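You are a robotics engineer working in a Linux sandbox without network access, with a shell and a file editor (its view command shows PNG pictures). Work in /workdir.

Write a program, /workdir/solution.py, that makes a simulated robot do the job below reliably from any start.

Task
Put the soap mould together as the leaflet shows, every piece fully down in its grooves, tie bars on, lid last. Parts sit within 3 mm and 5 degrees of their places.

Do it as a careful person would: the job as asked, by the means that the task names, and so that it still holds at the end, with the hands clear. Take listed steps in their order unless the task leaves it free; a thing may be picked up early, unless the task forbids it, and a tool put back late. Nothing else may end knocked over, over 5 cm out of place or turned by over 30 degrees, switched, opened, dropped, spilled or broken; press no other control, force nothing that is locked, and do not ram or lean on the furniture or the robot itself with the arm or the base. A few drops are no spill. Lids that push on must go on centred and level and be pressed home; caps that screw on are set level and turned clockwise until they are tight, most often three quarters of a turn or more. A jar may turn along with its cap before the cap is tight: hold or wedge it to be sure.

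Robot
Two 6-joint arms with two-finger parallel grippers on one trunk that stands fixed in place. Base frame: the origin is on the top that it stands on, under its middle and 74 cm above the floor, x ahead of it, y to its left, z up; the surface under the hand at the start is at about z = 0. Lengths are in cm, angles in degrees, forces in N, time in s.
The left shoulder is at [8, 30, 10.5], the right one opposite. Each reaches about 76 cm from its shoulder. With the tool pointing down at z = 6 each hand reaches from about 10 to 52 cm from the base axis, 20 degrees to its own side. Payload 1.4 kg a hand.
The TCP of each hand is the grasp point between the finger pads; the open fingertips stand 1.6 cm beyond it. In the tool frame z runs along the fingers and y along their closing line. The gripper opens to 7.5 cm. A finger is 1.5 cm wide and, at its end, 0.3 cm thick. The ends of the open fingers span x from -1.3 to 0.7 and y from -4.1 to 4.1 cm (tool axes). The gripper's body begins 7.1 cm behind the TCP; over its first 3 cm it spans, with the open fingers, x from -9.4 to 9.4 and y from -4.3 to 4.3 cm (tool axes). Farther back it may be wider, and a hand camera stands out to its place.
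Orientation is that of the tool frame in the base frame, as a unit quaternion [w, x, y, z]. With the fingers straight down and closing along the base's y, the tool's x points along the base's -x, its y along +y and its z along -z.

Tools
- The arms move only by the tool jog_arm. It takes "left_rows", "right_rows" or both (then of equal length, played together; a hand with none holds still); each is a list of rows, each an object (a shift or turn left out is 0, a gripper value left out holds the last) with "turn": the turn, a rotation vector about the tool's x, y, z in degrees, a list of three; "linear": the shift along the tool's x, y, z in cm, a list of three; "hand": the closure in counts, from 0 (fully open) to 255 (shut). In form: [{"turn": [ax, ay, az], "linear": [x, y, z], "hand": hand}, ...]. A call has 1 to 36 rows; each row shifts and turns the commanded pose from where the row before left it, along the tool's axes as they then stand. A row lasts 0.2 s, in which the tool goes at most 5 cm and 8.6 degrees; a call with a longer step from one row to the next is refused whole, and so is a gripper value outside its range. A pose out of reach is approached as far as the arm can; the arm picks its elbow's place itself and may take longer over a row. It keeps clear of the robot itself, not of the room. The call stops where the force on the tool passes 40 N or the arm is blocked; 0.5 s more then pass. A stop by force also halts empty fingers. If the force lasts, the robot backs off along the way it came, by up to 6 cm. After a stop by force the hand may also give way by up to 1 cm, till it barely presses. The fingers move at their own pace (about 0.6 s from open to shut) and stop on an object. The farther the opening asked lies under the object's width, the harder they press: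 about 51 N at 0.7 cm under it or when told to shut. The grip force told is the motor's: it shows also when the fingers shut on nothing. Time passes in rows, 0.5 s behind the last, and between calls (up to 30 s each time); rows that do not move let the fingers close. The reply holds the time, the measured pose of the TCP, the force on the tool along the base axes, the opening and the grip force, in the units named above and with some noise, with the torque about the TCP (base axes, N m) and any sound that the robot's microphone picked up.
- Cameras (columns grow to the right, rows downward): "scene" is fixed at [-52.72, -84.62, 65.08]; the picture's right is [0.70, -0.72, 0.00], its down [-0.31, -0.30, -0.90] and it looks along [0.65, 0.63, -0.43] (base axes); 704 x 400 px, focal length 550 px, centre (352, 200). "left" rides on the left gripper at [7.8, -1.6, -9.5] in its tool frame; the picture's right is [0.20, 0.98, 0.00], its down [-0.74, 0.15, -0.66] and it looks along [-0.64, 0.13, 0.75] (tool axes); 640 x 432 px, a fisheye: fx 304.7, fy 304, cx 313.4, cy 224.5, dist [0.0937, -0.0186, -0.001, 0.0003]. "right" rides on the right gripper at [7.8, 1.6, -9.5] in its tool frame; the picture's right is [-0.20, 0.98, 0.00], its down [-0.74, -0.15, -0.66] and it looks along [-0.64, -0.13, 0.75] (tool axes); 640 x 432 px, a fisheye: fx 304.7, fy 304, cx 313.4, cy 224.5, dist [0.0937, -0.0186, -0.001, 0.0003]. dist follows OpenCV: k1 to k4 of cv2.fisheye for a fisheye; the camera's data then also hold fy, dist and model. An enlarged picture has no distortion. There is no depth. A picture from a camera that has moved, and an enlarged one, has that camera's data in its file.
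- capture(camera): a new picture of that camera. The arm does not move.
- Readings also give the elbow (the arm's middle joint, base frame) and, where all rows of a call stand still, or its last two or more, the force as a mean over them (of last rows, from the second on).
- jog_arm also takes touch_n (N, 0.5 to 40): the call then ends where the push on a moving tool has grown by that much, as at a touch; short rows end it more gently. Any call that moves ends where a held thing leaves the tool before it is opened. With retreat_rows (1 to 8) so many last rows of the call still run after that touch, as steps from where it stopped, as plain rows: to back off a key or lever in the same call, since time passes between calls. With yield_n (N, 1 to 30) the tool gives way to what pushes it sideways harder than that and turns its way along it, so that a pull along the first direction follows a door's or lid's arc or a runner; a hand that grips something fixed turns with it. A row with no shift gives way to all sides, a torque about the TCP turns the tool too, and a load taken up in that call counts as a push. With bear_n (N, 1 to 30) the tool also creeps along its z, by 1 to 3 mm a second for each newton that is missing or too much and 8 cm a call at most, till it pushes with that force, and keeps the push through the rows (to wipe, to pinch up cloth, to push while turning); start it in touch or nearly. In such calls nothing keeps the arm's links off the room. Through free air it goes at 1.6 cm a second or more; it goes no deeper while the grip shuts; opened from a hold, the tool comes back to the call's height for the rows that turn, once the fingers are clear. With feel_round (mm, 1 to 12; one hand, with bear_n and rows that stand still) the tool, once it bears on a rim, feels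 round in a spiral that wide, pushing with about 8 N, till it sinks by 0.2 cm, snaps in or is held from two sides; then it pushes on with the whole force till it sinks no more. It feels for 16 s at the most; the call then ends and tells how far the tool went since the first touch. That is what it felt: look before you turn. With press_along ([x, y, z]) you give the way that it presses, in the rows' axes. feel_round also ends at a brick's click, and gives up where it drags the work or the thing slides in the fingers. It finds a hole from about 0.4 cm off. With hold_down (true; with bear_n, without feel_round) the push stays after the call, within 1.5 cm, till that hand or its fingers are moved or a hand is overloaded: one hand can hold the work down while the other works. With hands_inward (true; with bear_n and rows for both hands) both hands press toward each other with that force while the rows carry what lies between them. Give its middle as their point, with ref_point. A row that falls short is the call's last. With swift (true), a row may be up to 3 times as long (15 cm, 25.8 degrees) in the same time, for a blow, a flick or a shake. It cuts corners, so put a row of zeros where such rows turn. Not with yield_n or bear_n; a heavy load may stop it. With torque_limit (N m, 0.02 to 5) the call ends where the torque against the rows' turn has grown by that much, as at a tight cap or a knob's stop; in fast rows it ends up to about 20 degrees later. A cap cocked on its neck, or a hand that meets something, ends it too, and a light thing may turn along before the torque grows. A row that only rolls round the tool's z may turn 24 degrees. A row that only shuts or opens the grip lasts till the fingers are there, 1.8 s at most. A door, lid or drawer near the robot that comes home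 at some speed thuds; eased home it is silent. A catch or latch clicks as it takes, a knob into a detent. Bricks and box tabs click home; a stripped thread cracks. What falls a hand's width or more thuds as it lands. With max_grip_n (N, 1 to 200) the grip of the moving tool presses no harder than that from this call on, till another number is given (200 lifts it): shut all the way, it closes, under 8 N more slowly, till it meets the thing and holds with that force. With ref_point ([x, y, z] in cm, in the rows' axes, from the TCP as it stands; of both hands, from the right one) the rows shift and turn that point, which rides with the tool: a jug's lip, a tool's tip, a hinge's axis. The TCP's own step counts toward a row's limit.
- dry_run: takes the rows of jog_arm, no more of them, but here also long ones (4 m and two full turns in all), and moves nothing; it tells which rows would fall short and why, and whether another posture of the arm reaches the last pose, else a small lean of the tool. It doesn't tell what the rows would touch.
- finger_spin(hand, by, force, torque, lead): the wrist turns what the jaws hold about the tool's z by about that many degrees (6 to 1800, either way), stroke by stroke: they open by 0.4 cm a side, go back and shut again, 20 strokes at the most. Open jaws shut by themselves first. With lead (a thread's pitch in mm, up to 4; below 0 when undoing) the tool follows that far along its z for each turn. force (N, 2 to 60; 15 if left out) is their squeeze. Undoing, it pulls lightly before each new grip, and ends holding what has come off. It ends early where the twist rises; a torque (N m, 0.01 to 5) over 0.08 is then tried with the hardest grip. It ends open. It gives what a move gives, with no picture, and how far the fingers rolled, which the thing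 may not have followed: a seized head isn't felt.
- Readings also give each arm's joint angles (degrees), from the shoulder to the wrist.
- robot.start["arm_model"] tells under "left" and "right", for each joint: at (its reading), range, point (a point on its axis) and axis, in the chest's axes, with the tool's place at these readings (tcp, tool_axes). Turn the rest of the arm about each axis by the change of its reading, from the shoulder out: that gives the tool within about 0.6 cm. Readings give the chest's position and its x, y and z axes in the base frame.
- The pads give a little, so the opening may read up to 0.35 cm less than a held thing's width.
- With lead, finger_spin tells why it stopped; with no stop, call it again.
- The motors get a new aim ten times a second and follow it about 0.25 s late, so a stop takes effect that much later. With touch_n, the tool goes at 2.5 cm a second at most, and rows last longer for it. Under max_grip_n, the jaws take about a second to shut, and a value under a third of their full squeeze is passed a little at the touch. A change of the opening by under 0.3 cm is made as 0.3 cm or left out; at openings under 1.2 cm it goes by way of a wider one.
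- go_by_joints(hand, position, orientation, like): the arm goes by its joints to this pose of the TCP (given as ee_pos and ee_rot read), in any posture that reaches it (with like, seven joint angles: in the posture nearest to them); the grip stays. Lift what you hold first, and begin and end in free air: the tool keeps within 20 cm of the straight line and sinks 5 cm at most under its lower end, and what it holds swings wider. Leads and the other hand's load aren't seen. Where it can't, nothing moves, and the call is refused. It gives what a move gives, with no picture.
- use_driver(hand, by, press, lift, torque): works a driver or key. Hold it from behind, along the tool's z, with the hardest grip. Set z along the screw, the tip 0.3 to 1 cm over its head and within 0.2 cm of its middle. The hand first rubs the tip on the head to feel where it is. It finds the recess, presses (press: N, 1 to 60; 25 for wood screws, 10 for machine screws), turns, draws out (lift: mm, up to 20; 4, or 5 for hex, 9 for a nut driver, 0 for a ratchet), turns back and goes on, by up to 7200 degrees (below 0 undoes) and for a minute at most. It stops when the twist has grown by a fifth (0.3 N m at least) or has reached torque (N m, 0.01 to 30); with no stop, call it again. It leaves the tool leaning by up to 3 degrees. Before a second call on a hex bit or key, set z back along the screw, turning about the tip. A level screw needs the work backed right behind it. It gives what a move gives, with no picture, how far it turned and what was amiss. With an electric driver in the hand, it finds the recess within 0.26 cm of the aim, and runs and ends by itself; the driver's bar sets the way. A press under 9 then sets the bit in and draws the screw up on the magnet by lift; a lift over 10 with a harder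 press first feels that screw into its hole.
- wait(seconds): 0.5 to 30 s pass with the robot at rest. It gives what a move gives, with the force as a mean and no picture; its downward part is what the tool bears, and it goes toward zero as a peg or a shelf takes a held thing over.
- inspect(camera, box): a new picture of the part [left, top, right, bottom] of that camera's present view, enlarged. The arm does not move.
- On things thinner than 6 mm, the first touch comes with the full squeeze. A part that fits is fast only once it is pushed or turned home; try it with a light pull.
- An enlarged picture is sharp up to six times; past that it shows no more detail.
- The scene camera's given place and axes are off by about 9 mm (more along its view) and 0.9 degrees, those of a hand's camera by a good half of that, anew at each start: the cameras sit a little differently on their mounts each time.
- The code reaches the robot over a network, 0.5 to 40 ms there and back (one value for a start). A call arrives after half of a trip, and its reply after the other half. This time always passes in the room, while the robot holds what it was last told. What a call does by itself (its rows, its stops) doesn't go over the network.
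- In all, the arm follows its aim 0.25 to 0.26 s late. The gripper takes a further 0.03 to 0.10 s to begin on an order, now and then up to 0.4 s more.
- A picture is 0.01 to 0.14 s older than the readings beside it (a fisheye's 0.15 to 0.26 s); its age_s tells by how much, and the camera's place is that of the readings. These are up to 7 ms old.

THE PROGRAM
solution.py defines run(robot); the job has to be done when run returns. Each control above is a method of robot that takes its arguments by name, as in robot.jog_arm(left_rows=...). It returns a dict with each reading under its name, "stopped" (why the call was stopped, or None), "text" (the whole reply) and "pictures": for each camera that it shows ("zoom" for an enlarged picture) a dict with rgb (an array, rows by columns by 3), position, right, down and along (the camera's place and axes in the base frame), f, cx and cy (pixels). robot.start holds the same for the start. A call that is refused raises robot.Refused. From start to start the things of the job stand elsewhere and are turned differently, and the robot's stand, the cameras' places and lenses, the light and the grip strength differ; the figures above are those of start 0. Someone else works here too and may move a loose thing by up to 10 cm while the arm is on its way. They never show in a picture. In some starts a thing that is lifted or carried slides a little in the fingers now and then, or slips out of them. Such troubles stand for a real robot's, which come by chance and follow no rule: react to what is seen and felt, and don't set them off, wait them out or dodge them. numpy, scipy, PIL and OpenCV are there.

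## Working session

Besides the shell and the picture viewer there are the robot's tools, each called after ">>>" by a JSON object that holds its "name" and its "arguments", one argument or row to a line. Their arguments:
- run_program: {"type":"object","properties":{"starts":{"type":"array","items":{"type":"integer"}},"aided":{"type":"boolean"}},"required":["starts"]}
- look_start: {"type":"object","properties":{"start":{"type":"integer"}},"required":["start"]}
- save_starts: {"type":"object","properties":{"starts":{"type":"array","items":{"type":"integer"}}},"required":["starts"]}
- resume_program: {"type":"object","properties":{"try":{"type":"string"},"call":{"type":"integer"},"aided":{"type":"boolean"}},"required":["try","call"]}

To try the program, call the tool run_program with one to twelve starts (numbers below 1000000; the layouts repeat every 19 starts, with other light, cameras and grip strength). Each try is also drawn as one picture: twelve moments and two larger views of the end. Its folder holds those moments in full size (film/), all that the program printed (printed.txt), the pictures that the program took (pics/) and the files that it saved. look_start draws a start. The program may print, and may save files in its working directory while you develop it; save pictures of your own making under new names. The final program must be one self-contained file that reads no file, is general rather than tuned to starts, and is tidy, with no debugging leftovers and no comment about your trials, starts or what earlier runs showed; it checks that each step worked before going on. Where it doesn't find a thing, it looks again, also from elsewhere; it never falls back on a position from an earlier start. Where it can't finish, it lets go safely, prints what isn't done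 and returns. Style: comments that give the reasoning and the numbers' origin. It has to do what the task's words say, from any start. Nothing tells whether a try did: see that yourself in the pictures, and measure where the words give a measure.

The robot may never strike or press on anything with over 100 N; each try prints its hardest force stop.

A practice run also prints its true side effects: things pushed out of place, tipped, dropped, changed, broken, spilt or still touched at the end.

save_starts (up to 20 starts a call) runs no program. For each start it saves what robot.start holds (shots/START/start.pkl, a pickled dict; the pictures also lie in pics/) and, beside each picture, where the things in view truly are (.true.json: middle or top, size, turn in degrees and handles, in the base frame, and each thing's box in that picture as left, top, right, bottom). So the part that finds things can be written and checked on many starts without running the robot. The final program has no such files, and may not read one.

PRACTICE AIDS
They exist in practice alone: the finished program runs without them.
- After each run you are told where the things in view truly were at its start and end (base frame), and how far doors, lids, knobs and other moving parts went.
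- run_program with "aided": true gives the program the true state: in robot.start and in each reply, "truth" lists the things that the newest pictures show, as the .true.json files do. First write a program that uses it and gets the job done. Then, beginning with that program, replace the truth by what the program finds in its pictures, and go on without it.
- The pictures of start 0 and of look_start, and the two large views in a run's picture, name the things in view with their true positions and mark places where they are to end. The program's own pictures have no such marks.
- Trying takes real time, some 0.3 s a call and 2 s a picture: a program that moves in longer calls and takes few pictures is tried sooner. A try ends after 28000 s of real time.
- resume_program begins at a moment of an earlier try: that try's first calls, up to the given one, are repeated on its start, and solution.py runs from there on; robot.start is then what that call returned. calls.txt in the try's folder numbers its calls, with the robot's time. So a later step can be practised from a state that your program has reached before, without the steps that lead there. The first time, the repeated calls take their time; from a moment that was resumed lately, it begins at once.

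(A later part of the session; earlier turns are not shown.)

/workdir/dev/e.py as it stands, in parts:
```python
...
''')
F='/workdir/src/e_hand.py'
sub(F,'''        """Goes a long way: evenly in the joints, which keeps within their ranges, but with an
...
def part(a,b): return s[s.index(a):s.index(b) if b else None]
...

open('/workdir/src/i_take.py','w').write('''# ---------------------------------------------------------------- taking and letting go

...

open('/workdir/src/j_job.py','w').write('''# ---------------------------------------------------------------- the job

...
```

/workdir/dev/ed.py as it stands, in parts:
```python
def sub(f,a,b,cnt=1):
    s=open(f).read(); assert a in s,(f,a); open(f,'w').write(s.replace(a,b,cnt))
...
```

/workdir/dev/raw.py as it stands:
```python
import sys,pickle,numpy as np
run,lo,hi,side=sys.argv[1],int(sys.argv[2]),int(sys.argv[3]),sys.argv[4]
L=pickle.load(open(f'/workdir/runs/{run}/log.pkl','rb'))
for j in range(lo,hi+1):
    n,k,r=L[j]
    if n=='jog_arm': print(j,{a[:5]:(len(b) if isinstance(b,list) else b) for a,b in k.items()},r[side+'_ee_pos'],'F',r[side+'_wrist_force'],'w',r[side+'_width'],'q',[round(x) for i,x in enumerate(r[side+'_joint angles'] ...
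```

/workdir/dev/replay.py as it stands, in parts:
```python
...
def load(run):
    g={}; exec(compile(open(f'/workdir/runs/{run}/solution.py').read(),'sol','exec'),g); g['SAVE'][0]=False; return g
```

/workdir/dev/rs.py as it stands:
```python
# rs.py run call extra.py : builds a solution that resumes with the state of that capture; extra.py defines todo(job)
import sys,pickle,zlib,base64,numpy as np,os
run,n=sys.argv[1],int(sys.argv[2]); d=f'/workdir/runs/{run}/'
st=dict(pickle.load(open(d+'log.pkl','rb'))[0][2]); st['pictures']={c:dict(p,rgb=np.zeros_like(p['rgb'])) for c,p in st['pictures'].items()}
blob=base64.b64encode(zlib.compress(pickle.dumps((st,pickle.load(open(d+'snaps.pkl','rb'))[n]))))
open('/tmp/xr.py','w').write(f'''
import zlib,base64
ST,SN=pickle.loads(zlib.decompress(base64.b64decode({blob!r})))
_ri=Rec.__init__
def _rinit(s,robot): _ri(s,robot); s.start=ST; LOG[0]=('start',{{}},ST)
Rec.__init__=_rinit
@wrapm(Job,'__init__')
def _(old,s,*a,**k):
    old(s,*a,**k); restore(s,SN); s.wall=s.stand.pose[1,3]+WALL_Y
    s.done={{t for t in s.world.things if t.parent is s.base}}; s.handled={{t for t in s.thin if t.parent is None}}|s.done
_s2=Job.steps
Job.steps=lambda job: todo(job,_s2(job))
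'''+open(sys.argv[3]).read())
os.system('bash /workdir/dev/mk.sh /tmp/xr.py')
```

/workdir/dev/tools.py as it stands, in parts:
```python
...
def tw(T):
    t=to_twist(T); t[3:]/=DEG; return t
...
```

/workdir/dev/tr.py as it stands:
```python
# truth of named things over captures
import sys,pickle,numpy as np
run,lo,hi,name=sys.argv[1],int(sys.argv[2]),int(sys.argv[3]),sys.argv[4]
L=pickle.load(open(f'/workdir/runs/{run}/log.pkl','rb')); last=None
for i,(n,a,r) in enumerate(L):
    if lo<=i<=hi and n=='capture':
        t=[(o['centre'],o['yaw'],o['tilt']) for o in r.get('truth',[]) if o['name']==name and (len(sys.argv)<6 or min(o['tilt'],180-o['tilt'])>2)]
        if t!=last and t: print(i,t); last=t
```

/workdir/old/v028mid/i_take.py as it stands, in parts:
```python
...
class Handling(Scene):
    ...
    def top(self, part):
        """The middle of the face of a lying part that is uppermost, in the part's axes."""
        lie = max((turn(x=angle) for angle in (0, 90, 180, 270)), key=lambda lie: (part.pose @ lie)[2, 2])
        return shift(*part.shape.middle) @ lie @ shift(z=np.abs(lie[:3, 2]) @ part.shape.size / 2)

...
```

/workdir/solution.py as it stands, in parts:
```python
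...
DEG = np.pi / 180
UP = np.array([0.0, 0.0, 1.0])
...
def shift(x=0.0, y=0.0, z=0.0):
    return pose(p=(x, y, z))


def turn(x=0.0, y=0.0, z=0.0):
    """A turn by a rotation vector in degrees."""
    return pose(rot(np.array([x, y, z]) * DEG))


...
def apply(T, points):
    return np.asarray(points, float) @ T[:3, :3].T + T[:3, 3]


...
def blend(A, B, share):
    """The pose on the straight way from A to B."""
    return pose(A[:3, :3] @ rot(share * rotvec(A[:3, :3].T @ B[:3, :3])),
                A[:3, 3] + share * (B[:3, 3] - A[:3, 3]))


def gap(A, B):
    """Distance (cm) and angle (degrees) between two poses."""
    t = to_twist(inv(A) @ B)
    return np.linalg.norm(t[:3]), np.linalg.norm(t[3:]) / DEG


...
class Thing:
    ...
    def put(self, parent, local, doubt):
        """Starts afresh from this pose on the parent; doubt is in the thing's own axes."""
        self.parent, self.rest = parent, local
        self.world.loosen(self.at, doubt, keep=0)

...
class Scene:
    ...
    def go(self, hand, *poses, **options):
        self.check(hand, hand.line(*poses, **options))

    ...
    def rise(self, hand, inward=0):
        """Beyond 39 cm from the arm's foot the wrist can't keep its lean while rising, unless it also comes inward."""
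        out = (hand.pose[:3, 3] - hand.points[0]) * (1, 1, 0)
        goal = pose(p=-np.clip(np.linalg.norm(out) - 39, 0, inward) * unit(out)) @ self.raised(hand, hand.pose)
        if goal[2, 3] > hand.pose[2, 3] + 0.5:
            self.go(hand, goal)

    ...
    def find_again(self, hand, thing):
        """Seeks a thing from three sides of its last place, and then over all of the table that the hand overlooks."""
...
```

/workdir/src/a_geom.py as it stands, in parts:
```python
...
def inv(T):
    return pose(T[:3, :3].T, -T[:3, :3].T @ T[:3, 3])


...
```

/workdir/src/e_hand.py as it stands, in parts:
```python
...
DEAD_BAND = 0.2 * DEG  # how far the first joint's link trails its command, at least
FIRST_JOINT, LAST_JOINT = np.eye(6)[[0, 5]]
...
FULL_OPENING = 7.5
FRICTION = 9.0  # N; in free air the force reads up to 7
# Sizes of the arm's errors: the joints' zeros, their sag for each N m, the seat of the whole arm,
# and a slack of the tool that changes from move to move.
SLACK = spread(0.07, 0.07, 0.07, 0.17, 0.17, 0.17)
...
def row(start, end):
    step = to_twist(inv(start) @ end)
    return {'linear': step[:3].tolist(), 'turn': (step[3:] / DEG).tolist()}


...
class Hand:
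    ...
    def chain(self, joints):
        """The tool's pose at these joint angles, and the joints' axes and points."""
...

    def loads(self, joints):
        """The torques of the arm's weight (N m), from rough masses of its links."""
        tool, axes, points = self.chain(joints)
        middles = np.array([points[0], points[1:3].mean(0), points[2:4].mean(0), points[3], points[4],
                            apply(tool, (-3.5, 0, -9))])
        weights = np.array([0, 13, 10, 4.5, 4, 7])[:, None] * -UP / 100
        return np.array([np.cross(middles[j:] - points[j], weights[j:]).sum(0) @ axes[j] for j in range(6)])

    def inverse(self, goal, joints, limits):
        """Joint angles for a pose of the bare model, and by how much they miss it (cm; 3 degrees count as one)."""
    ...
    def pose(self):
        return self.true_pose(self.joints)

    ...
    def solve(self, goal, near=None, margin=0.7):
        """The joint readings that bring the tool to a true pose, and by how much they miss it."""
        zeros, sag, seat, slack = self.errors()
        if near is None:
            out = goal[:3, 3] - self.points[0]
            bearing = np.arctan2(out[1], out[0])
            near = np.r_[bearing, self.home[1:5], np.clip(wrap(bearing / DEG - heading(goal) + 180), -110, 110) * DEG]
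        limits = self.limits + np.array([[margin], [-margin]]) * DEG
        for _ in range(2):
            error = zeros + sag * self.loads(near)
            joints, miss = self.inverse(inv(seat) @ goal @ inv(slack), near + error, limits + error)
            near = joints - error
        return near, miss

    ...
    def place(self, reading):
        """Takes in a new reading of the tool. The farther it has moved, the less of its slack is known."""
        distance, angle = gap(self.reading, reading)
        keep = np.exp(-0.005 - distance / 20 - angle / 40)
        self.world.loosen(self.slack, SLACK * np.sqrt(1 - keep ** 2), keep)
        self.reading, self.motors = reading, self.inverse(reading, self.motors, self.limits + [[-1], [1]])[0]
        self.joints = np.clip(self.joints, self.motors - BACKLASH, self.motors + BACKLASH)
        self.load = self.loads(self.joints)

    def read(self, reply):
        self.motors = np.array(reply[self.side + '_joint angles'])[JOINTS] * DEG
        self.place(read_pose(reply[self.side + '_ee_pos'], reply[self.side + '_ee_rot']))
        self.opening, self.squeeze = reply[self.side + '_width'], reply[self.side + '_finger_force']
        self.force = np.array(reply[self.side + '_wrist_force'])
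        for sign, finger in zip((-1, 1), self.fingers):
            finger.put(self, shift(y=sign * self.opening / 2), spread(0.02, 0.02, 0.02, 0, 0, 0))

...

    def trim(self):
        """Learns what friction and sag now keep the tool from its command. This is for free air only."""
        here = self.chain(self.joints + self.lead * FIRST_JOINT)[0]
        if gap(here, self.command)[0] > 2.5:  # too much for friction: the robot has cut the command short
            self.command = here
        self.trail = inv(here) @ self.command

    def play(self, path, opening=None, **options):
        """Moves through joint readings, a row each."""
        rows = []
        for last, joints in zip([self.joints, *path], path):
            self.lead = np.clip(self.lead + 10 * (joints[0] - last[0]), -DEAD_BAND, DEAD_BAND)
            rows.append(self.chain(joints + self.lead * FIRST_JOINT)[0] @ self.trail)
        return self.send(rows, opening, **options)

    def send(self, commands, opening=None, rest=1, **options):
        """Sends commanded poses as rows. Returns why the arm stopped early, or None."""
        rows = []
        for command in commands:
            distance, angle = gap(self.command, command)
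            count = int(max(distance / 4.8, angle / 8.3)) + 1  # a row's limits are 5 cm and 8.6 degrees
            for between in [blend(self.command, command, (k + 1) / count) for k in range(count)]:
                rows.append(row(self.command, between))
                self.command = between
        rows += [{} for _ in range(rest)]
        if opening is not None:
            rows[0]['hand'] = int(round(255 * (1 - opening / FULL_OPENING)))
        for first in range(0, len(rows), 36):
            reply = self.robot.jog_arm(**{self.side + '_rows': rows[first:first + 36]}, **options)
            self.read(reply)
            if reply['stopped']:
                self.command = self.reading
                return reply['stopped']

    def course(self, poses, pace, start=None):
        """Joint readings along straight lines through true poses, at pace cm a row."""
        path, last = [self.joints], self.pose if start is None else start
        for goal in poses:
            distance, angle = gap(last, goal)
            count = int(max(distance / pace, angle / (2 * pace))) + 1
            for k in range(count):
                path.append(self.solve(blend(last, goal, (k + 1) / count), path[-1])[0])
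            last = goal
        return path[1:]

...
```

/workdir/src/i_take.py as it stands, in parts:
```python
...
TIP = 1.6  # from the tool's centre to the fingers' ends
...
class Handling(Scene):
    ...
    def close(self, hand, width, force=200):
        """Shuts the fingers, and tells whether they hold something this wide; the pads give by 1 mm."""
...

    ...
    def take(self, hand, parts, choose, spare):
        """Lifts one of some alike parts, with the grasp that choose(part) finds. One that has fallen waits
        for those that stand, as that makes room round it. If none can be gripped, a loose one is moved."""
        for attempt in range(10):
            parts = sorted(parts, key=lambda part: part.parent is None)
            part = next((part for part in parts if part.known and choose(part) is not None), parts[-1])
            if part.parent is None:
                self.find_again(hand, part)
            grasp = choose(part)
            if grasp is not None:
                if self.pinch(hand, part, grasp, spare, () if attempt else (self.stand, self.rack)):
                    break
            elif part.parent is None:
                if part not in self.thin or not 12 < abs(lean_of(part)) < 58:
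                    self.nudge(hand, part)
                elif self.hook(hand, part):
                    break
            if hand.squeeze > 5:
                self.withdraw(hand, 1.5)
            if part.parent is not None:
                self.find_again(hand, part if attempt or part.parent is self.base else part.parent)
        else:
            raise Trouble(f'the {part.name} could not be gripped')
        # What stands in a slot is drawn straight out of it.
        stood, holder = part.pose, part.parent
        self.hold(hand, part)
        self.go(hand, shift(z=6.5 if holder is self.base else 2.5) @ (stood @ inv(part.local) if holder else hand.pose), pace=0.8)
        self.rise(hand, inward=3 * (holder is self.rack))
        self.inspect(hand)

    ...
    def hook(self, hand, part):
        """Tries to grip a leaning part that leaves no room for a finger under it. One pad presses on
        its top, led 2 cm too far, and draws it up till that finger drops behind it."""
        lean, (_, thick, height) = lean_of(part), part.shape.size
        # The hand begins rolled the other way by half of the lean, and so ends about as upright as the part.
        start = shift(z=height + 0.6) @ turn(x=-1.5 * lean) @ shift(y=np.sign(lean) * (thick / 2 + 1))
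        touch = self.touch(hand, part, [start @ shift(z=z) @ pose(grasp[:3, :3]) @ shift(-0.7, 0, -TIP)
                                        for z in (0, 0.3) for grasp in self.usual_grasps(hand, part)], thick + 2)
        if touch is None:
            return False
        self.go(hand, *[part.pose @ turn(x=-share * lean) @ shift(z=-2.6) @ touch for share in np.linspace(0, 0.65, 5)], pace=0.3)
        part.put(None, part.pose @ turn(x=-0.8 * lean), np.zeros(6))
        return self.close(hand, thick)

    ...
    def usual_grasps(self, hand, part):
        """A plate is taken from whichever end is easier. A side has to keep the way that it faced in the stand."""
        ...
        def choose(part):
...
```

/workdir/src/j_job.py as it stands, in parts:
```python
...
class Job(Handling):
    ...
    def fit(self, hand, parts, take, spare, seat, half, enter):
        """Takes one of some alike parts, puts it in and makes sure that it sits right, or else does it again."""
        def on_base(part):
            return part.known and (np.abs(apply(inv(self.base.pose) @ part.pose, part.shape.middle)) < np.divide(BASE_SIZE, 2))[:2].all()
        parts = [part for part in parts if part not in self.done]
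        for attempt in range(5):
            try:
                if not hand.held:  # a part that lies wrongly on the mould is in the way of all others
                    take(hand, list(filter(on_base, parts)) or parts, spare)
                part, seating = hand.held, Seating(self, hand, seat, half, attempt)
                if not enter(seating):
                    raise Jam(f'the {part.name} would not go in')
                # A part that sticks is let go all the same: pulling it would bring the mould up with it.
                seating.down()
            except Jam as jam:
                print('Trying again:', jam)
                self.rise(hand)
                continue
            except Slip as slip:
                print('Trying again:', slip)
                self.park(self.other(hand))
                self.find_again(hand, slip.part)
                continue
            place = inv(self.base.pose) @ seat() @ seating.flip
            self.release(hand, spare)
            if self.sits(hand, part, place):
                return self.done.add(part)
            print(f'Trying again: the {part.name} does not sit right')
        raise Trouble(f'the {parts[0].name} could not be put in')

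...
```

```bash
cd /workdir && python3 - <<'E'
import pickle,numpy as np
L=pickle.load(open('runs/045_start119/log.pkl','rb'))
print(L[0][2]['arm_model']['left']['range'])
for i in (32,33,35,36,37):
    n,k,r=L[i]; print(i,[ (np.round(x.get('linear',0),2).tolist(),np.round(x.get('turn',0),1).tolist()) for x in k['left_rows']]); print(r['text'][:600].replace('\n',' | ')); print()
E
```

```text
[[-148.0, 173.0], [-88.0, 118.0], [0.0, 0.0], [2.0, 175.0], [-88.0, 88.0], [2.0, 178.0], [-118.0, 118.0]]
32 [([0.08, -0.99, -0.49], [1.9, 0.4, -0.8]), ([-0.19, -0.15, -0.57], [-0.1, 0.0, 0.1]), ([-0.19, -0.15, -0.57], [-0.1, 0.0, 0.1]), ([-0.16, -0.09, -0.59], [-0.2, -0.0, -0.0]), (0, 0)]
clock: 264.9 | left_ee_pos: [36.39, 43.69, 7.72] | left_ee_rot: [0.116, 0.045, 0.989, -0.077] | left_wrist_force: [0.1, 4.2, -3.5] | left_torque: [0.24, -0.26, 0.12] | left_width: 1.35 | left_finger_force: 56.5 | left_joint angles: [-27.5, 15.4, 0.0, 97.2, 60.1, 75.7, -31.8] | left_elbow: [14.01, 34.19, 36.01] | right_ee_pos: [22.53, -35.8, 20.02] | right_ee_rot: [0.135, 0.206, 0.969, -0.019] | right_wrist_force: [-0.7, 0.8, 0.1] | right_torque: [-0.01, -0.03, 0.01] | right_width: 7.5 | right_finger_force: 0.1 | right_joint angles: [-20.3, -22.6, 0.0, 104.4, 82.6, 89.9, 3.7] | right_elbow: [-1.61, -27.18, 34.92] | left joints 

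33 [([0.23, -0.3, -0.23], [0.5, 1.5, -0.4]), ([-0.39, -0.36, -1.7], [-0.0, -0.0, 0.0]), ([-0.39, -0.36, -1.7], [-0.0, -0.0, 0.0]), ([-0.39, -0.36, -1.7], [-0.0, -0.0, 0.0]), ([-0.39, -0.36, -1.7], [-0.0, -0.0, 0.0]), ([-0.39, -0.36, -1.7], [-0.0, -0.0, 0.0]), (0, 0)]
clock: 266.6 | left_ee_pos: [34.67, 41.16, 15.8] | left_ee_rot: [0.058, 0.034, 0.988, -0.139] | left_wrist_force: [-3.3, -1.4, -2.4] | left_torque: [0.05, 0.02, -0.01] | left_width: 1.38 | left_finger_force: 56.6 | left_joint angles: [-26.5, 18.2, 0.0, 76.3, 87.2, 72.8, -30.6] | left_elbow: [15.2, 34.6, 35.6] | left hand out of reach, approached as far as the arm can: row 6 (row 6: joint 4 at its end (1 is at the shoulder); short by 1.1 cm and 0.0 degrees) | right_ee_pos: [22.53, -35.8, 20.02] | right_ee_rot: [0.135, 0.206, 0.969, -0.019] | right_wrist_force: [0.3, -1.0, -0.5] | right_torque: [0.02, -0.02, -0.02] | right

35 [([1.93, -2.42, 1.56], [6.1, 4.7, -2.8]), ([-0.09, -0.43, -0.8], [-0.9, -1.6, 0.1]), ([-0.13, -0.4, -0.8], [-0.9, -1.6, 0.1]), (0, 0)]
clock: 269.6 | left_ee_pos: [34.38, 40.48, 15.31] | left_ee_rot: [0.05, 0.028, 0.987, -0.153] | left_wrist_force: [-0.1, 1.1, -0.2] | left_torque: [0.01, -0.02, 0.05] | left_width: 1.38 | left_finger_force: 57.5 | left_joint angles: [-26.2, 18.1, 0.0, 78.0, 87.1, 71.7, -30.0] | left_elbow: [15.2, 34.49, 35.59] | left hand out of reach, approached as far as the arm can: row 1 (row 1: joint 4 at its end (1 is at the shoulder); short by 2.0 cm and 6.0 degrees) | right_ee_pos: [22.53, -35.8, 20.02] | right_ee_rot: [0.135, 0.206, 0.969, -0.019] | right_wrist_force: [-0.2, -0.9, 0.7] | right_torque: [0.05, -0.01, 0.02] | right

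36 [([-0.06, -1.94, 3.67], [3.1, 5.8, 1.3]), ([-0.72, -2.63, 0.7], [-1.3, 0.2, 2.3]), ([-0.6, -2.69, 0.63], [-1.3, 0.1, 2.2]), ([-0.46, -2.74, 0.55], [-1.3, 0.0, 2.2]), ([-0.33, -2.79, 0.47], [-1.2, -0.1, 2.1]), ([-0.19, -2.82, 0.38], [-1.2, -0.1, 2.1]), ([-0.04, -2.85, 0.28], [-1.2, -0.2, 2.1]), ([0.11, -2.87, 0.18], [-1.2, -0.3, 2.0]), ([0.26, -2.88, 0.07], [-1.2, -0.3, 2.0]), ([0.41, -2.87, -0.05], [-1.2, -0.4, 2.0]), ([0.56, -2.85, -0.17], [-1.1, -0.5, 1.9]), (0, 0)]
clock: 272.5 | left_ee_pos: [28.14, 10.75, 16.49] | left_ee_rot: [0.051, 0.209, 0.974, -0.063] | left_wrist_force: [0.4, -1.2, -0.7] | left_torque: [0.06, -0.02, 0.06] | left_width: 1.35 | left_finger_force: 56.8 | left_joint angles: [36.7, 6.8, 0.0, 87.7, 77.1, 85.8, 12.8] | left_elbow: [10.1, 26.91, 36.7] | right_ee_pos: [22.53, -35.79, 20.02] | right_ee_rot: [0.135, 0.206, 0.969, -0.019] | right_wrist_force: [0.0, -0.2, -0.4] | right_torque: [0.02, 0.01, -0.02] | right_width: 7.5 | right_finger_force: 0.0 | right_joint angles: [-20.3, -22.6, 0.0, 104.3, 82.6, 89.9, 3.7] | right_elbow: [-1.61, -27.18, 34.92] | left joints al

37 [([1.68, 0.02, 3.96], [2.3, 2.4, -1.0]), ([-0.55, 0.46, 1.78], [-2.4, -2.5, 1.1]), (0, 0)]
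clock: 273.7 | left_ee_pos: [27.61, 10.2, 10.74] | left_ee_rot: [0.047, 0.223, 0.971, -0.075] | left_wrist_force: [3.1, -1.3, -1.0] | left_torque: [0.01, 0.04, -0.04] | left_width: 1.35 | left_finger_force: 57.2 | left_joint angles: [37.6, 6.0, 0.0, 101.7, 63.7, 84.5, 12.1] | left_elbow: [9.81, 27.11, 36.79] | right_ee_pos: [22.53, -35.8, 20.02] | right_ee_rot: [0.135, 0.206, 0.969, -0.019] | right_wrist_force: [0.0, -0.2, 0.1] | right_torque: [0.03, 0.0, 0.0] | right_width: 7.5 | right_finger_force: 0.1 | right_joint angles: [-20.3, -22.6, 0.0, 104.3, 82.6, 89.9, 3.7] | right_elbow: [-1.61, -27.18, 34.92] | left joints allow 
```

```bash
cd /workdir && cat dev/tools.py | head -80; cat dev/lib.py; ls runs | tail -40 | tr '\n' ' '
```

```text
np.set_printoptions(precision=2,suppress=True,linewidth=200)
def overlay(fit,i=0,scale=2):
    e=fit.edges[i]; miss,w=fit.found[i]
    im=cv2.resize(np.ascontiguousarray(e.picture.rgb[...,::-1]),None,fx=scale,fy=scale,interpolation=cv2.INTER_CUBIC)
    px=e.picture.project(e.in_camera(*fit.poses(e.picture))[0])
    for p,m,ww in zip(px,miss,w):
        c=(0,255,0) if ww>0.12 else (0,0,255)
        cv2.circle(im,tuple(np.round(((p+.5)*scale-.5)*16).astype(int).tolist()),16+(scale>1.5)*4,c,-1,cv2.LINE_AA,4)
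    return im
def truth_pose(o):
    n=o['name']; yaw=o['yaw']+(90 if n in('divider','end board','tie bar') or 'board' in n else 0)
    return shift(o['centre'][0],o['centre'][1],o['foot_top_z'][0])@turn(z=yaw)
def tw(T):
    t=to_twist(T); t[3:]/=DEG; return t
SHAPES={'soap mould base':base_shape(),'grooved side':side_shape(),'mould lid':lid_shape(),'end board':plain(END_SIZE,'beech'),'divider':plain(DIVIDER_SIZE,'white',bevel=.06),'tie bar':plain(TIE_SIZE,'red',bevel=.08),'soap mould dividers board':rack_shape(),'soap mould sides board':stand_shape()}
def snapshot(job):
    w=job.world; nodes=[None,job.left,job.right,job.left.camera,job.right.camera]+w.things
    ix=lambda t:[i for i,n in enumerate(nodes) if n is t][0]
    return dict(state=w.state.copy(),cover=w.cover.copy(),things=[(ix(t.parent),t.rest) for t in nodes[3:]],
      hands=[dict({k:np.copy(getattr(h,k)) for k in('reading','command','joints','motors','load','lead','trail','force')},opening=h.opening,gripped=h.gripped,width=h.width,held=ix(h.held)) for h in nodes[1:3]])
def restore(job,S):
    w=job.world; nodes=[None,job.left,job.right,job.left.camera,job.right.camera]+w.things
    w.state=S['state'].copy(); w.cover=S['cover'].copy()
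    for t,(p,r) in zip(nodes[3:],S['things']): t.parent,t.rest=nodes[p],r
    for h,d in zip(nodes[1:3],S['hands']):
        for k,v in d.items(): setattr(h,k,nodes[v] if k=='held' else np.copy(v) if isinstance(v,np.ndarray) else v)
def DEBUG(l): pass
import glob,pickle,sys,os,json,time
for f in sorted(glob.glob('/workdir/src/[a-y]_*.py')): exec(compile(open(f).read(),f,'exec'))
exec(open('/workdir/dev/tools.py').read())
def montage(ims,cols,out='/workdir/pics/m.png'):
    h=max(i.shape[0] for i in ims); w=max(i.shape[1] for i in ims); L=[]
    for i in ims:
        c=np.zeros((h,w,3),np.uint8); c[:i.shape[0],:i.shape[1]]=i; L.append(c)
    while len(L)%cols: L.append(np.zeros((h,w,3),np.uint8))
    cv2.imwrite(out,np.vstack([np.hstack(L[r:r+cols]) for r in range(0,len(L),cols)]))
class Fake:
    def __init__(s,start): s.start=start
sys.path.insert(0,'/workdir/dev')
from replay import Replay
def opened(run):
    R=Replay(run); job=Job(Fake(R.start)); S=pickle.load(open(R.dir+'/snaps.pkl','rb'))
    def at(n):
        restore(job,S[n]); side=R.L[n][1]['camera']; return getattr(job,side),Picture(R.reply(n)['pictures'][side])
    return R,job,S,at
def scatter(panels,cols,w=420,h=320,out='/workdir/pics/m.png'):
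    ims=[]
    for title,x,y,c,lim in panels:
        im=np.full((h,w,3),255,np.uint8); x=np.asarray(x,float); y=np.asarray(y,float)
        x0,x1,y0,y1=lim if lim else (x.min(),x.max()+1e-9,y.min(),y.max()+1e-9)
        X=lambda v:int((v-x0)/(x1-x0)*(w-40)+35); Y=lambda v:int(h-20-(v-y0)/(y1-y0)*(h-40))
        for v in np.linspace(x0,x1,5): cv2.line(im,(X(v),20),(X(v),h-20),(215,215,215)); cv2.putText(im,'%.3g'%v,(X(v)-12,h-6),0,.35,(0,0,0))
        for v in np.linspace(y0,y1,5): cv2.line(im,(35,Y(v)),(w,Y(v)),(215,215,215)); cv2.putText(im,'%.3g'%v,(0,Y(v)+3),0,.35,(0,0,0))
        C=[(200,0,0),(0,0,220),(0,150,0),(150,150,150),(200,0,200),(0,160,200)]
        for a,b,k in zip(x,y,c if c is not None else [0]*len(x)):
            if np.isfinite(a+b): cv2.circle(im,(X(np.clip(a,x0,x1)),Y(np.clip(b,y0,y1))),1,C[int(k)%6],-1)
        cv2.putText(im,title,(40,14),0,.45,(0,0,0)); ims.append(im)
    montage(ims,cols,out)
032_start3 032_start6 032_start8 033_start6 034_start2 034_start4 034_start9 035_start4 035_start9 036_start100 036_start101 036_start102 036_start103 036_start105 036_start113 037_start105 037_start114 037_start115 037_start116 037_start117 037_start118 037_start123 037_start125 037_start126 037_start128 037_start129 037_start130 038_start117 038_start126 038_start129 039_start121 039_start126 039_start132 040_start119 040_start121 041_start119 042_start119 043_start119 044_start119 045_start119 
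```

```bash
cd /workdir && python3 - <<'E'
import pickle,numpy as np,glob,re
for d in sorted(glob.glob('runs/03[7-9]_*')+glob.glob('runs/040_*')+glob.glob('runs/036_*')):
    try: L=pickle.load(open(d+'/log.pkl','rb'))
    except Exception as e: print(d,'no log'); continue
    out=[]
    for i,(n,k,r) in enumerate(L):
        if n=='jog_arm' and 'out of reach' in r['text']:
            m=re.findall(r'(left|right) hand out of reach.*?rows? ([\d, to-]+)\((.*?)$',r['text'],re.M)
            s=re.findall(r'short by ([\d.]+) cm and ([\d.]+) deg',r['text'])
            out.append((i,m[0][0][0] if m else '?',m[0][1].strip() if m else '',s,re.findall(r'joint (\d) at',r['text'])))
    print(d[5:],len(L),out)
E
```

```text
036_start100 540 [(192, 'r', '26', [('0.5', '2.0')], ['4']), (431, 'r', '7', [('0.2', '3.0')], ['4'])]
036_start101 575 []
036_start102 972 []
036_start103 641 []
036_start105 220 [(157, 'r', '19', [('0.3', '3.0')], ['4']), (168, 'r', '18', [('0.4', '3.0')], ['4'])]
036_start113 697 []
037_start105 611 []
037_start114 733 []
037_start115 617 []
037_start116 603 []
037_start117 574 []
037_start118 592 [(176, 'r', '18', [('1.0', '1.0')], ['4'])]
037_start123 581 [(191, 'r', '26', [('0.5', '3.0')], ['4']), (477, 'r', '7', [('0.1', '3.0')], ['4']), (487, 'r', '12', [('0.2', '3.0')], ['4'])]
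037_start125 564 []
037_start126 580 []
037_start128 591 [(164, 'r', '16', [('0.8', '0.0')], ['4'])]
037_start129 19 []
037_start130 574 [(512, 'l', '28', [('1.1', '7.0')], [])]
038_start117 584 [(34, 'l', '15', [('0.6', '6.0')], ['4']), (126, 'r', '14', [('0.3', '6.0')], ['4'])]
038_start126 960 [(55, 'l', '13', [('0.6', '6.0')], ['4']), (265, 'r', '9', [('0.8', '6.0')], ['4'])]
038_start129 665 [(66, 'l', '9', [('0.3', '6.0')], ['4']), (162, 'r', '23', [('0.6', '6.0')], ['4']), (194, 'r', '13', [('1.5', '1.0')], ['4']), (195, 'r', '1', [('3.2', '1.0')], ['4']), (557, 'r', '15', [('0.2', '7.0')], ['4'])]
039_start121 337 [(72, 'l', '9', [('0.2', '3.0')], ['4'])]
039_start126 672 [(145, 'r', '19', [('0.4', '6.0')], ['4']), (597, 'l', '10', [('0.4', '3.0')], ['4'])]
039_start132 827 [(100, 'l', '14', [('0.3', '3.0')], ['4']), (106, 'l', '8', [('1.9', '6.0')], ['4']), (584, 'r', '13', [('0.3', '3.0')], ['4']), (784, 'l', '13', [('0.7', '6.0')], ['4'])]
040_start119 248 []
040_start121 832 [(192, 'r', '17', [('1.0', '1.0')], ['4']), (207, 'r', '7', [('0.9', '3.0')], ['4']), (209, 'r', '2', [('0.3', '6.0')], ['4'])]
```

```bash
cd /workdir && cat > /tmp/t1.py <<'E'
import sys; sys.path.insert(0,'/workdir/dev')
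from lib import *
for run,n,h in (('038_start117',34,0),('038_start117',126,1),('037_start130',512,0),('039_start132',106,0),('038_start129',195,1),('037_start118',176,1)):
    S=pickle.load(open(f'/workdir/runs/{run}/snaps.pkl','rb')); L=pickle.load(open(f'/workdir/runs/{run}/log.pkl','rb'))
    ks=sorted(S); print(run,n,len(L[n][1][('left','right')[h]+'_rows']),re.findall(r'hand out of reach.*',L[n][2]['text']))
    for k in [k for k in ks if k<n][-2:]+[k for k in ks if k>n][:3]+[k for k in ks if k>n+30][:1]+[k for k in ks if k>n+60][:1]:
        d=S[k]['hands'][h]; print('   ',k,tw(inv(d['reading'])@d['command']),d['reading'][:3,3])
E
OMP_NUM_THREADS=1 python3 /tmp/t1.py
```

```text
038_start117 34 22 ['hand out of reach, approached as far as the arm can: row 15 (row 15: joint 4 at its end (1 is at the shoulder); short by 0.6 cm and 6.0 degrees)']
    30 [ 0.1  -0.06 -0.23  0.46 -0.35  0.37] [20.4  13.51 20.46]
    32 [ 0.18 -0.59 -0.42  1.24  0.37 -0.49] [24.66  8.13 21.61]
    35 [-0.01  0.19  0.    0.01 -0.04 -0.34] [24.02 13.68 20.09]
    39 [-0.47  0.39 -0.22  0.34 -0.77 -1.58] [22.64  3.53 13.04]
    43 [-0.44  0.04 -0.2   0.57 -0.72 -0.84] [22.96  3.62 10.2 ]
    65 [ 0.95  0.61  0.28 -0.44  1.13 -0.99] [33.65 53.5  15.29]
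    96 [-0.09  0.13  0.36  0.31  0.25 -0.72] [27.98 11.61  8.01]
038_start117 126 24 ['hand out of reach, approached as far as the arm can: row 14 (row 14: joint 4 at its end (1 is at the shoulder); short by 0.3 cm and 6.0 degrees)']
    121 [-0.24 -0.01 -0.03  0.35 -0.36  0.46] [18.18 10.82 17.14]
    124 [ 0.    0.1  -0.48 -0.79  0.57  0.72] [28.74  1.16 18.62]
    127 [ -1.04  -0.91  -1.34   0.55  -0.63 -59.67] [24.55 -1.95 18.32]
    130 [-0.02 -0.02  0.03  0.1  -0.06  0.09] [24.72 -3.71 18.9 ]
    133 [ 0.09  0.19  0.19 -0.23 -0.09 -0.5 ] [14.37 13.41 17.17]
    158 [-0.05  0.09  0.11  0.65 -0.4  -1.18] [ 37.09 -27.19  15.78]
    191 [-0.03  0.02 -0.24  0.16 -0.1  -0.23] [37.91  0.26 12.26]
037_start130 512 35 ["hand out of reach, approached as far as the arm can: row 28 (row 28: the arm would meet the robot's body; short by 1.1 cm and 7.0 degrees)"]
    508 [ 0.23  0.19 -0.11 -0.16  0.54 -0.24] [23.88 35.9  21.03]
    511 [-0.32  0.05  0.09  0.02  0.18  0.51] [33.04 29.36 16.32]
    513 [ 0.15 -0.06  0.06  0.08  0.06 -0.06] [15.21 39.86 13.3 ]
    515 [ 1.31  0.13 -0.03  0.25  0.61  3.46] [37.83 30.7  18.84]
    518 [-0.19 -1.01  0.38  0.42  0.81  2.76] [35.57 28.84 13.56]
    545 [-0.46 -2.01 -0.04  0.36 -0.55  2.61] [27.1   0.23 14.46]
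039_start132 106 10 ['hand out of reach, approached as far as the arm can: row 8 (row 8: joint 4 at its end (1 is at the shoulder); short by 1.9 cm and 6.0 degrees)']
    101 [ 0.61  0.52 -0.68 -0.2  -0.18 14.78] [20.24 11.7  20.52]
    104 [-1.13  1.07 -0.83 -1.08 -0.43 14.4 ] [26.57 16.04 20.8 ]
    108 [ 0.05 -0.02  0.   -0.06 -0.04 -0.03] [29.09  5.14 13.96]
    111 [ 0.12 -0.11  0.48  0.05  0.74  0.01] [25.13 -0.08 10.35]
    113 [ 0.15 -0.05  0.58 -0.07  0.95  0.  ] [25.08 -0.14  8.55]
    137 [ 0.29 -0.08  0.65 -0.41  1.82  0.25] [38.2  43.35  7.1 ]
    171 [-0.01 -0.23 -0.16 -0.5   0.91  0.34] [21.18 35.25 19.53]
038_start129 195 14 ['hand out of reach, approached as far as the arm can: row 1 (row 1: joint 4 at its end (1 is at the shoulder); short by 3.2 cm and 1.0 degrees)']
    181 [-2.26 -0.67 -0.4   0.76 -1.43  5.88] [17.79 15.22 11.2 ]
    193 [-1.91 -0.71  0.26  2.37 -0.36  5.42] [17.36 14.23 16.52]
    197 [ 0.41 -0.31 -0.05  0.31 -0.23  0.24] [ 53.85 -21.44  13.67]
    199 [ 0.26 -0.47  0.17  1.01  0.16  0.89] [ 36.12 -24.78  15.94]
    201 [-0.44  0.34  0.57  0.54 -0.21  0.78] [ 43.52 -23.23  16.13]
    228 [ 0.   -0.63  0.12  0.62 -0.62  0.49] [40.84  1.27 14.17]
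    261 [ 0.16  0.07  0.22 -0.49 -0.19  0.43] [ 22.66 -17.91  13.  ]
037_start118 176 19 ['hand out of reach, approached as far as the arm can: row 18 (row 18: joint 4 at its end (1 is at the shoulder); short by 1.0 cm and 1.0 degrees)']
    168 [-0.37  0.11 -0.41 -0.34 -0.87  0.03] [16.   14.23 12.01]
    175 [-0.64  0.04 -0.49 -0.08 -0.65 -0.11] [15.72 13.67 13.91]
    178 [ 0.91 -0.42 -0.25 -0.51  0.42 -0.65] [ 49.95 -26.37  13.42]
    180 [ 1.03 -0.51 -0.19 -0.76  0.7  -0.33] [ 50.38 -26.86   9.58]
    182 [ 0.98 -0.19  0.16 -1.08  0.74 -0.38] [ 50.74 -26.68   5.88]
    207 [ 0.55 -0.69 -0.05  0.24  0.02 -0.92] [39.02 -0.53 12.76]
    239 [ 0.96 -0.56 -0.18 -0.24  0.25 -0.43] [20.17 11.73 13.84]
```

```bash
cd /workdir && for r in 042 043 044; do echo "== $r"; awk '/def (erect|hook|draw)\(/{p=1} /# ---- sides and plates/{p=0} p' runs/${r}_start119/solution.py | grep -v '^$' | awk '/def nudge/{s=1} /def (erect|hook|draw)\(/{s=0} !s' | cut -c1-190; python3 dev/tr.py ${r}_start119 0 60 'grooved side' | head -5; done; python3 dev/raw.py 044_start119 10 22 left
```

```text
== 042
    def draw(self, hand, part, path, headings):
        """Presses on a part with the lowest corner of the shut fingers, and leads that along a path."""
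        before = part.pose
        touches = [inv(before) @ pose(p=path[0] + 0.6 * UP) @ turn(z=angle) @ aimed(lean) @ shift(-0.7, 0, -TIP)
                   for lean in (20, 5, 35) for angle in headings]
        touch = self.best_grasp(hand, part, touches, 0)
        if touch is None:
            raise Trouble(f'the {part.name} lies where the hand cannot take it')
        if self.approach(hand, part, touch, 0):
            # They are led 9 mm under its top, which the soft arm turns into about 3 N.
            self.go(hand, *[pose(p=point - path[0] - 1.5 * UP) @ part.pose @ touch for point in path], pace=0.3)
            self.withdraw(hand, 0)
    def erect(self, hand, part):
        """Draws a leaning part upright over its foot, hooked by its top."""
        lean = lean_of(part)
        hook = (0, -0.4 * np.sign(lean), part.shape.size[2])  # the fingers' edge then meets the middle of it
        path = [apply(part.pose @ turn(x=-share * lean), hook) for share in np.linspace(0, 1, 6)]
        self.draw(hand, part, path, heading(part.pose) + np.array([0, 180]))
3 [([36.4, 44.4, 6.0], -8.0, 7), ([35.3, 41.2, 6.1], 172.0, 41)]
15 [([36.4, 44.4, 6.0], -8.0, 7), ([35.3, 41.2, 6.2], 172.0, 41)]
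17 [([36.4, 44.4, 6.0], -8.0, 7), ([35.3, 41.1, 6.3], 172.0, 39)]
19 [([36.4, 44.4, 6.0], -8.0, 7), ([35.3, 41.2, 6.1], 172.0, 41)]
== 043
    def draw(self, hand, part, path, headings):
        """Presses on a part with the lowest corner of the shut fingers, and leads that along a path."""
        before = part.pose
        touches = [inv(before) @ pose(p=path[0] + 0.6 * UP) @ turn(z=angle) @ aimed(lean) @ shift(-0.7, 0, -TIP)
                   for lean in (20, 5, 35) for angle in headings]
        touch = self.best_grasp(hand, part, touches, 0)
        if touch is None:
            raise Trouble(f'the {part.name} lies where the hand cannot take it')
        if self.approach(hand, part, touch, 0):
            # They are led 9 mm under its top, which the soft arm turns into about 3 N.
            self.go(hand, *[pose(p=point - path[0] - 1.5 * UP) @ part.pose @ touch for point in path], pace=0.3)
            self.withdraw(hand, 0)
    def erect(self, hand, part):
        """Draws a leaning part upright over its foot, hooked by its top."""
        lean = lean_of(part)
        hook = (0, -0.4 * np.sign(lean), part.shape.size[2])  # the fingers' edge then meets the middle of it
        path = [apply(part.pose @ turn(x=-share * lean), hook) for share in np.linspace(0, 1, 6)]
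        self.draw(hand, part, path, heading(part.pose) + np.array([0, 180]))
3 [([36.4, 44.4, 6.0], -8.0, 7), ([35.3, 41.2, 6.1], 172.0, 41)]
17 [([36.4, 44.4, 6.0], -8.0, 7), ([35.3, 41.2, 6.2], 172.0, 41)]
19 [([36.4, 44.4, 6.0], -8.0, 6), ([35.3, 41.2, 6.2], 172.0, 41)]
21 [([36.4, 44.3, 6.0], -8.0, 6), ([35.3, 41.1, 6.2], 172.0, 40)]
23 [([36.4, 44.3, 6.0], -8.0, 6), ([35.3, 40.9, 6.4], 172.0, 37)]
== 044
    def draw(self, hand, part, path, headings):
        """Presses on a part with the lowest corner of the shut fingers, and leads that along a path."""
        before = part.pose
        touches = [inv(before) @ pose(p=path[0] + 0.6 * UP) @ turn(z=angle) @ aimed(lean) @ shift(-0.7, 0, -TIP)
                   for lean in (20, 5, 35) for angle in headings]
        touch = self.best_grasp(hand, part, touches, 0)
        if touch is None:
            raise Trouble(f'the {part.name} lies where the hand cannot take it')
        if self.approach(hand, part, touch, 0):
            # They are led 9 mm under its top, which the soft arm turns into about 3 N.
            self.go(hand, *[pose(p=point - path[0] - 1.5 * UP) @ part.pose @ touch for point in path], pace=0.3)
            self.withdraw(hand, 0)
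    def erect(self, hand, part):
        """Draws a leaning part upright over its foot, hooked by its top."""
        lean = lean_of(part)
        hook = (0, -0.4 * np.sign(lean), part.shape.size[2])  # the fingers' edge then meets the middle of it
        path = [apply(part.pose @ turn(x=-share * lean), hook) for share in np.linspace(0, 1, 6)]
        self.draw(hand, part, path, heading(part.pose) + np.array([0, 180]))
3 [([36.4, 44.4, 6.0], -8.0, 7), ([35.3, 41.2, 6.1], 172.0, 41)]
13 [([36.4, 44.4, 6.0], -8.0, 7), ([35.3, 41.1, 6.2], 172.0, 40)]
15 [([36.4, 44.3, 6.0], -8.0, 6), ([35.2, 40.9, 6.4], 172.0, 37)]
17 [([36.4, 44.3, 6.0], -8.0, 5), ([35.2, 40.7, 6.6], 172.0, 32)]
19 [([36.4, 44.2, 6.0], -8.0, 4), ([34.9, 38.9, 7.5], 172.0, 7)]
10 {'left_': 8} [35.59, 40.87, 8.04] F [1.8, 2.9, 2.5] w 4.05 q [-7, 10, 107, 54, 112, -16] 
12 {'left_': 8} [35.61, 40.78, 8.14] F [1.8, 4.8, 2.4] w 4.05 q [-6, 10, 107, 54, 113, -16] 
14 {'left_': 9} [35.58, 40.46, 8.44] F [0.9, 5.3, 3.3] w 4.05 q [-5, 10, 107, 55, 114, -15] 
16 {'left_': 10} [35.55, 40.03, 8.86] F [-0.4, 4.5, 2.5] w 4.05 q [-4, 9, 106, 56, 114, -14] 
18 {'left_': 10} [35.38, 38.1, 8.57] F [0.8, 0.2, 0.9] w 4.0 q [-3, 9, 106, 57, 110, -12] 
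20 {'left_': 6} [35.04, 36.94, 8.37] F [1.2, 1.0, 0.5] w 4.0 q [-1, 9, 106, 58, 109, -11] 
22 {'left_': 5} [34.97, 36.18, 8.35] F [-0.2, -0.2, 0.0] w 4.0 q [0, 9, 106, 59, 109, -9] 
```

```bash
cd /workdir && tail -32 runs/044_start119/solution.py | cut -c1-220 | grep -v '^ST,SN'; python3 dev/tr.py 044_start119 0 60 'grooved side' | tail -4;  python3 dev/raw.py 044_start119 4 30 left; cat /tmp/todo.py
```

```text
_ri=Rec.__init__
def _rinit(s,robot): _ri(s,robot); s.start=ST; LOG[0]=('start',{},ST)
Rec.__init__=_rinit
@wrapm(Job,'__init__')
def _(old,s,*a,**k):
    old(s,*a,**k); restore(s,SN); s.wall=s.stand.pose[1,3]+WALL_Y
    s.done={t for t in s.world.things if t.parent is s.base}; s.handled={t for t in s.thin if t.parent is None}|s.done
_s2=Job.steps
Job.steps=lambda job: todo(job,_s2(job))
CAP[0]=120
def todo(job,S):
    h=job.left; part=job.sides[0]
    def go():
        lean=lean_of(part); before=part.pose; OP=4.0
        hook=(0,-0.1*np.sign(lean),part.shape.size[2]); p0=apply(before,hook)
        touches=[]
        for l in (5,15):
          for flip in (STILL,HALF_TURN):
            R=inv(shift(*before[:2,3]))@upright(before)@turn(x=np.sign(lean)*-20)@flip@aimed(l)
            toward=np.sign(R[:3,1]@before[:3,2])
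            touches.append(inv(before)@pose(p=p0+0.6*UP)@R@shift(-0.3,-toward*OP/2,-TIP))
        touch=min(touches[:2],key=lambda t:h.strain(before@t)); print(h.strain(before@touch),(before@touch)[:3,2]); toward=np.sign(touch[2,1])
        print(job.approach(h,part,touch,OP)); before=part.pose; T0=before@touch
        def tip(): return apply(inv(before)@h.pose,(0.3,toward*OP/2,TIP)).round(2)
        print('start',tip())
        for share,depth in [(0,1.0),(0,2),(.15,2),(.3,2),(.45,2),(.6,2),(.8,2),(1,2)]:
            p=apply(before@turn(x=-share*lean),np.subtract(hook,(0,0,depth)))
            job.go(h,pose(p=p-apply(before,hook)-0.6*UP)@T0,pace=.3); h.capture()
            print(h.robot.n,share,depth,tip(),h.force,[(o['centre'],o['tilt']) for o in h.robot.truth if o['name']=='grooved side'])
        job.withdraw(h,0); job.find_again(h,part)
    return [('x',go)]
19 [([36.4, 44.2, 6.0], -8.0, 4), ([34.9, 38.9, 7.5], 172.0, 7)]
21 [([36.4, 43.9, 6.0], -8.0, 0), ([34.8, 38.0, 7.6], 172.0, 4)]
23 [([36.4, 43.9, 6.0], -8.0, 0), ([34.5, 35.8, 7.2], 172.0, 32)]
28 [([36.4, 43.9, 6.0], -8.0, 0), ([34.2, 33.5, 5.4], 172.0, 66)]
4 {'left_': 4} [34.89, 37.9, 12.06] F [-0.5, 0.0, 0.1] w 4.0 q [-3, 8, 99, 66, 110, -11] 
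6 {'left_': 5} [35.4, 40.84, 9.47] F [-0.6, 0.5, 1.1] w 4.0 q [-8, 10, 103, 59, 109, -17] 
8 {'left_': 7} [35.5, 40.82, 8.46] F [2.0, 1.5, 2.8] w 4.03 q [-7, 10, 105, 56, 110, -17] 
10 {'left_': 8} [35.59, 40.87, 8.04] F [1.8, 2.9, 2.5] w 4.05 q [-7, 10, 107, 54, 112, -16] 
12 {'left_': 8} [35.61, 40.78, 8.14] F [1.8, 4.8, 2.4] w 4.05 q [-6, 10, 107, 54, 113, -16] 
14 {'left_': 9} [35.58, 40.46, 8.44] F [0.9, 5.3, 3.3] w 4.05 q [-5, 10, 107, 55, 114, -15] 
16 {'left_': 10} [35.55, 40.03, 8.86] F [-0.4, 4.5, 2.5] w 4.05 q [-4, 9, 106, 56, 114, -14] 
18 {'left_': 10} [35.38, 38.1, 8.57] F [0.8, 0.2, 0.9] w 4.0 q [-3, 9, 106, 57, 110, -12] 
20 {'left_': 6} [35.04, 36.94, 8.37] F [1.2, 1.0, 0.5] w 4.0 q [-1, 9, 106, 58, 109, -11] 
22 {'left_': 5} [34.97, 36.18, 8.35] F [-0.2, -0.2, 0.0] w 4.0 q [0, 9, 106, 59, 109, -9] 
24 {'left_': 2} [34.99, 36.15, 8.29] F [0.3, 0.5, 0.8] w 4.0 q [0, 9, 106, 58, 109, -10] 
25 {'left_': 6} [34.99, 36.15, 8.28] F [-1.0, 0.1, 0.9] w 4.0 q [0, 9, 106, 58, 109, -10] 
26 {'left_': 4} [34.92, 36.1, 13.29] F [0.1, 0.6, -0.9] w 4.0 q [0, 9, 95, 71, 109, -10] 
27 {'left_': 12} [33.7, 40.19, 15.1] F [-1.2, -1.2, -1.8] w 7.5 q [-10, 3, 97, 77, 93, -78] 
29 {'left_': 24} [34.15, 39.77, 15.7] F [0.4, 0.2, 0.1] w 7.5 q [-24, 9, 87, 79, 91, 42] 
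CAP[0]=250
def todo(job,S): return S[2:4]
```

```bash
cd /workdir && cp -r src old/v045 && cd src && python3 - <<'E'
import sys; sys.path.insert(0,'../dev')
from ed import *
sub('e_hand.py',"""FRICTION = 9.0  # N; in free air the force reads up to 7
""","""FRICTION = 9.0  # N; in free air the force reads up to 7
OUT_OF_REACH = 'out of reach'  # the reply's words for a call that ended at a joint's limit
""")
sub('e_hand.py',"""        limits = self.limits + np.array([[margin], [-margin]]) * DEG
        for _ in range(2):
            error = zeros + sag * self.loads(near)
            joints, miss = self.inverse(inv(seat) @ goal @ inv(slack), near + error, limits + error)
""","""        for _ in range(2):
            error = zeros + sag * self.loads(near)
            joints, miss = self.inverse(inv(seat) @ goal @ inv(slack), near + error, self.ranges(margin) + error)
""")
sub('e_hand.py',"""    def loads(self, joints):""","""    def ranges(self, margin):
        return self.limits + np.array([[margin], [-margin]]) * DEG

    def loads(self, joints):""")
sub('e_hand.py',"self.inverse(reading, self.motors, self.limits + [[-1], [1]])[0]","self.inverse(reading, self.motors, self.ranges(-60))[0]")
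between('e_hand.py',"    def trim(self):","    def course(self",'''    def trim(self):
        """Learns what friction and sag now keep the tool from its command. This is for free air only."""
        here = self.chain(self.joints + self.lead * FIRST_JOINT)[0]
        if gap(here, self.command)[0] > 2.5:  # too much for friction: the count of the rows has drifted
            self.command = here
        self.trail = inv(here) @ self.command

    def command_for(self, joints):
        return self.chain(joints + self.lead * FIRST_JOINT)[0] @ self.trail

    def play(self, path, opening=None, **options):
        """Moves through joint readings, a row each. Where the robot finds one out of reach, the
        rest of the way keeps some degrees farther from the joints' limits."""
        for margin in (2, 4, 6):
            commands = []
            for last, joints in zip([self.joints, *path], path):
                self.lead = np.clip(self.lead + 10 * (joints[0] - last[0]), -DEAD_BAND, DEAD_BAND)
                commands.append(self.command_for(joints))
            stopped = self.send(commands, opening, **options)
            if stopped != OUT_OF_REACH:
                return stopped
            done = np.linalg.norm(path - self.joints, axis=1).argmin() + 1
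            path = np.clip(path[min(done, len(path) - 1):], *self.ranges(margin))

    def send(self, commands, opening=None, rest=1, **options):
        """Sends commanded poses as rows. Returns why the arm stopped early, or None."""
        rows = []
        for command in commands:
            distance, angle = gap(self.command, command)
            count = int(max(distance / 4.8, angle / 8.3)) + 1  # a row's limits are 5 cm and 8.6 degrees
            for between in [blend(self.command, command, (k + 1) / count) for k in range(count)]:
                rows.append(row(self.command, between))
                self.command = between
        rows += [{} for _ in range(rest)]
        if opening is not None:
            rows[0]['hand'] = int(round(255 * (1 - opening / FULL_OPENING)))
        for first in range(0, len(rows), 36):
            reply = self.robot.jog_arm(**{self.side + '_rows': rows[first:first + 36]}, **options)
            self.read(reply)
            if reply['stopped']:
                self.command = self.reading
                return reply['stopped']
            if OUT_OF_REACH in reply['text']:
                self.command = self.command_for(self.joints)
                return OUT_OF_REACH

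''')
sub('i_take.py',"""            if part.parent is None:
                self.find_again(hand, part)
            grasp = choose(part)""","""            if not part.known or part.parent is None and not attempt:
                self.find_again(hand, part)
            grasp = choose(part)""")
sub('i_take.py',"""            if part.parent is not None:
                self.find_again(hand, part if attempt or part.parent is self.base else part.parent)
""","""            self.find_again(hand, part if attempt or part.parent in (None, self.base) else part.parent)
""")
between('i_take.py',"        # The hand begins rolled the other way","    # ---- sides and plates",'''        # The hand is rolled the other way by half of the lean, so that the pad faces the top.
        start = shift(z=height + 0.6) @ turn(x=-1.5 * lean) @ shift(y=np.sign(lean) * (thick / 2 + 1))
        touch = self.touch(hand, part, [start @ shift(z=z) @ pose(grasp[:3, :3]) @ shift(-0.7, 0, -TIP)
                                        for z in (0, 0.3) for grasp in self.usual_grasps(hand, part)], thick + 2)
        if touch is None:
            return False
        arc = [apply(part.pose @ turn(x=-share * lean), (height - 2) * UP) for share in np.linspace(0, 0.65, 5)]
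        self.go(hand, *[pose(p=point - apply(part.pose, (height + 0.6) * UP)) @ part.pose @ touch for point in arc], pace=0.3)
        part.put(None, part.pose @ turn(x=-0.8 * lean), np.zeros(6))
        return self.close(hand, thick)

''')
sub('j_job.py',"""                self.rise(hand)
                continue
""","""                self.rise(hand)
                if attempt:  # the slots are so alike that a mould moved by one of them looks unmoved
                    self.find_again(hand, self.base)
                continue
""")
E
cd .. && cat dev/ed.py && sed -n '/def take(/,/def inspect/p' src/i_take.py && python3 dev/rs.py 040_start119 77 /tmp/todo.py && python3 -c "import ast;ast.parse(open('solution.py').read())"
```

```text
def sub(f,a,b,cnt=1):
    s=open(f).read(); assert a in s,(f,a); open(f,'w').write(s.replace(a,b,cnt))
def between(f,a,b,new):
    s=open(f).read(); i=s.index(a); j=s.index(b,i) if b else len(s); open(f,'w').write(s[:i]+new+s[j:])
    def take(self, hand, parts, choose, spare):
        """Lifts one of some alike parts, with the grasp that choose(part) finds. One that has fallen waits
        for those that stand, as that makes room round it. If none can be gripped, a loose one is moved."""
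        for attempt in range(10):
            parts = sorted(parts, key=lambda part: part.parent is None)
            part = next((part for part in parts if part.known and choose(part) is not None), parts[-1])
            if not part.known or part.parent is None and not attempt:
                self.find_again(hand, part)
            grasp = choose(part)
            if grasp is not None:
                if self.pinch(hand, part, grasp, spare, () if attempt else (self.stand, self.rack)):
                    break
            elif part.parent is None:
                if part not in self.thin or not 12 < abs(lean_of(part)) < 58:
                    self.nudge(hand, part)
                elif self.hook(hand, part):
                    break
            if hand.squeeze > 5:
                self.withdraw(hand, 1.5)
            self.find_again(hand, part if attempt or part.parent in (None, self.base) else part.parent)
        else:
            raise Trouble(f'the {part.name} could not be gripped')
        # What stands in a slot is drawn straight out of it.
        stood, holder = part.pose, part.parent
        self.hold(hand, part)
        self.go(hand, shift(z=6.5 if holder is self.base else 2.5) @ (stood @ inv(part.local) if holder else hand.pose), pace=0.8)
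        self.rise(hand, inward=3 * (holder is self.rack))
        self.inspect(hand)

    def inspect(self, hand):
2327 solution.py
```

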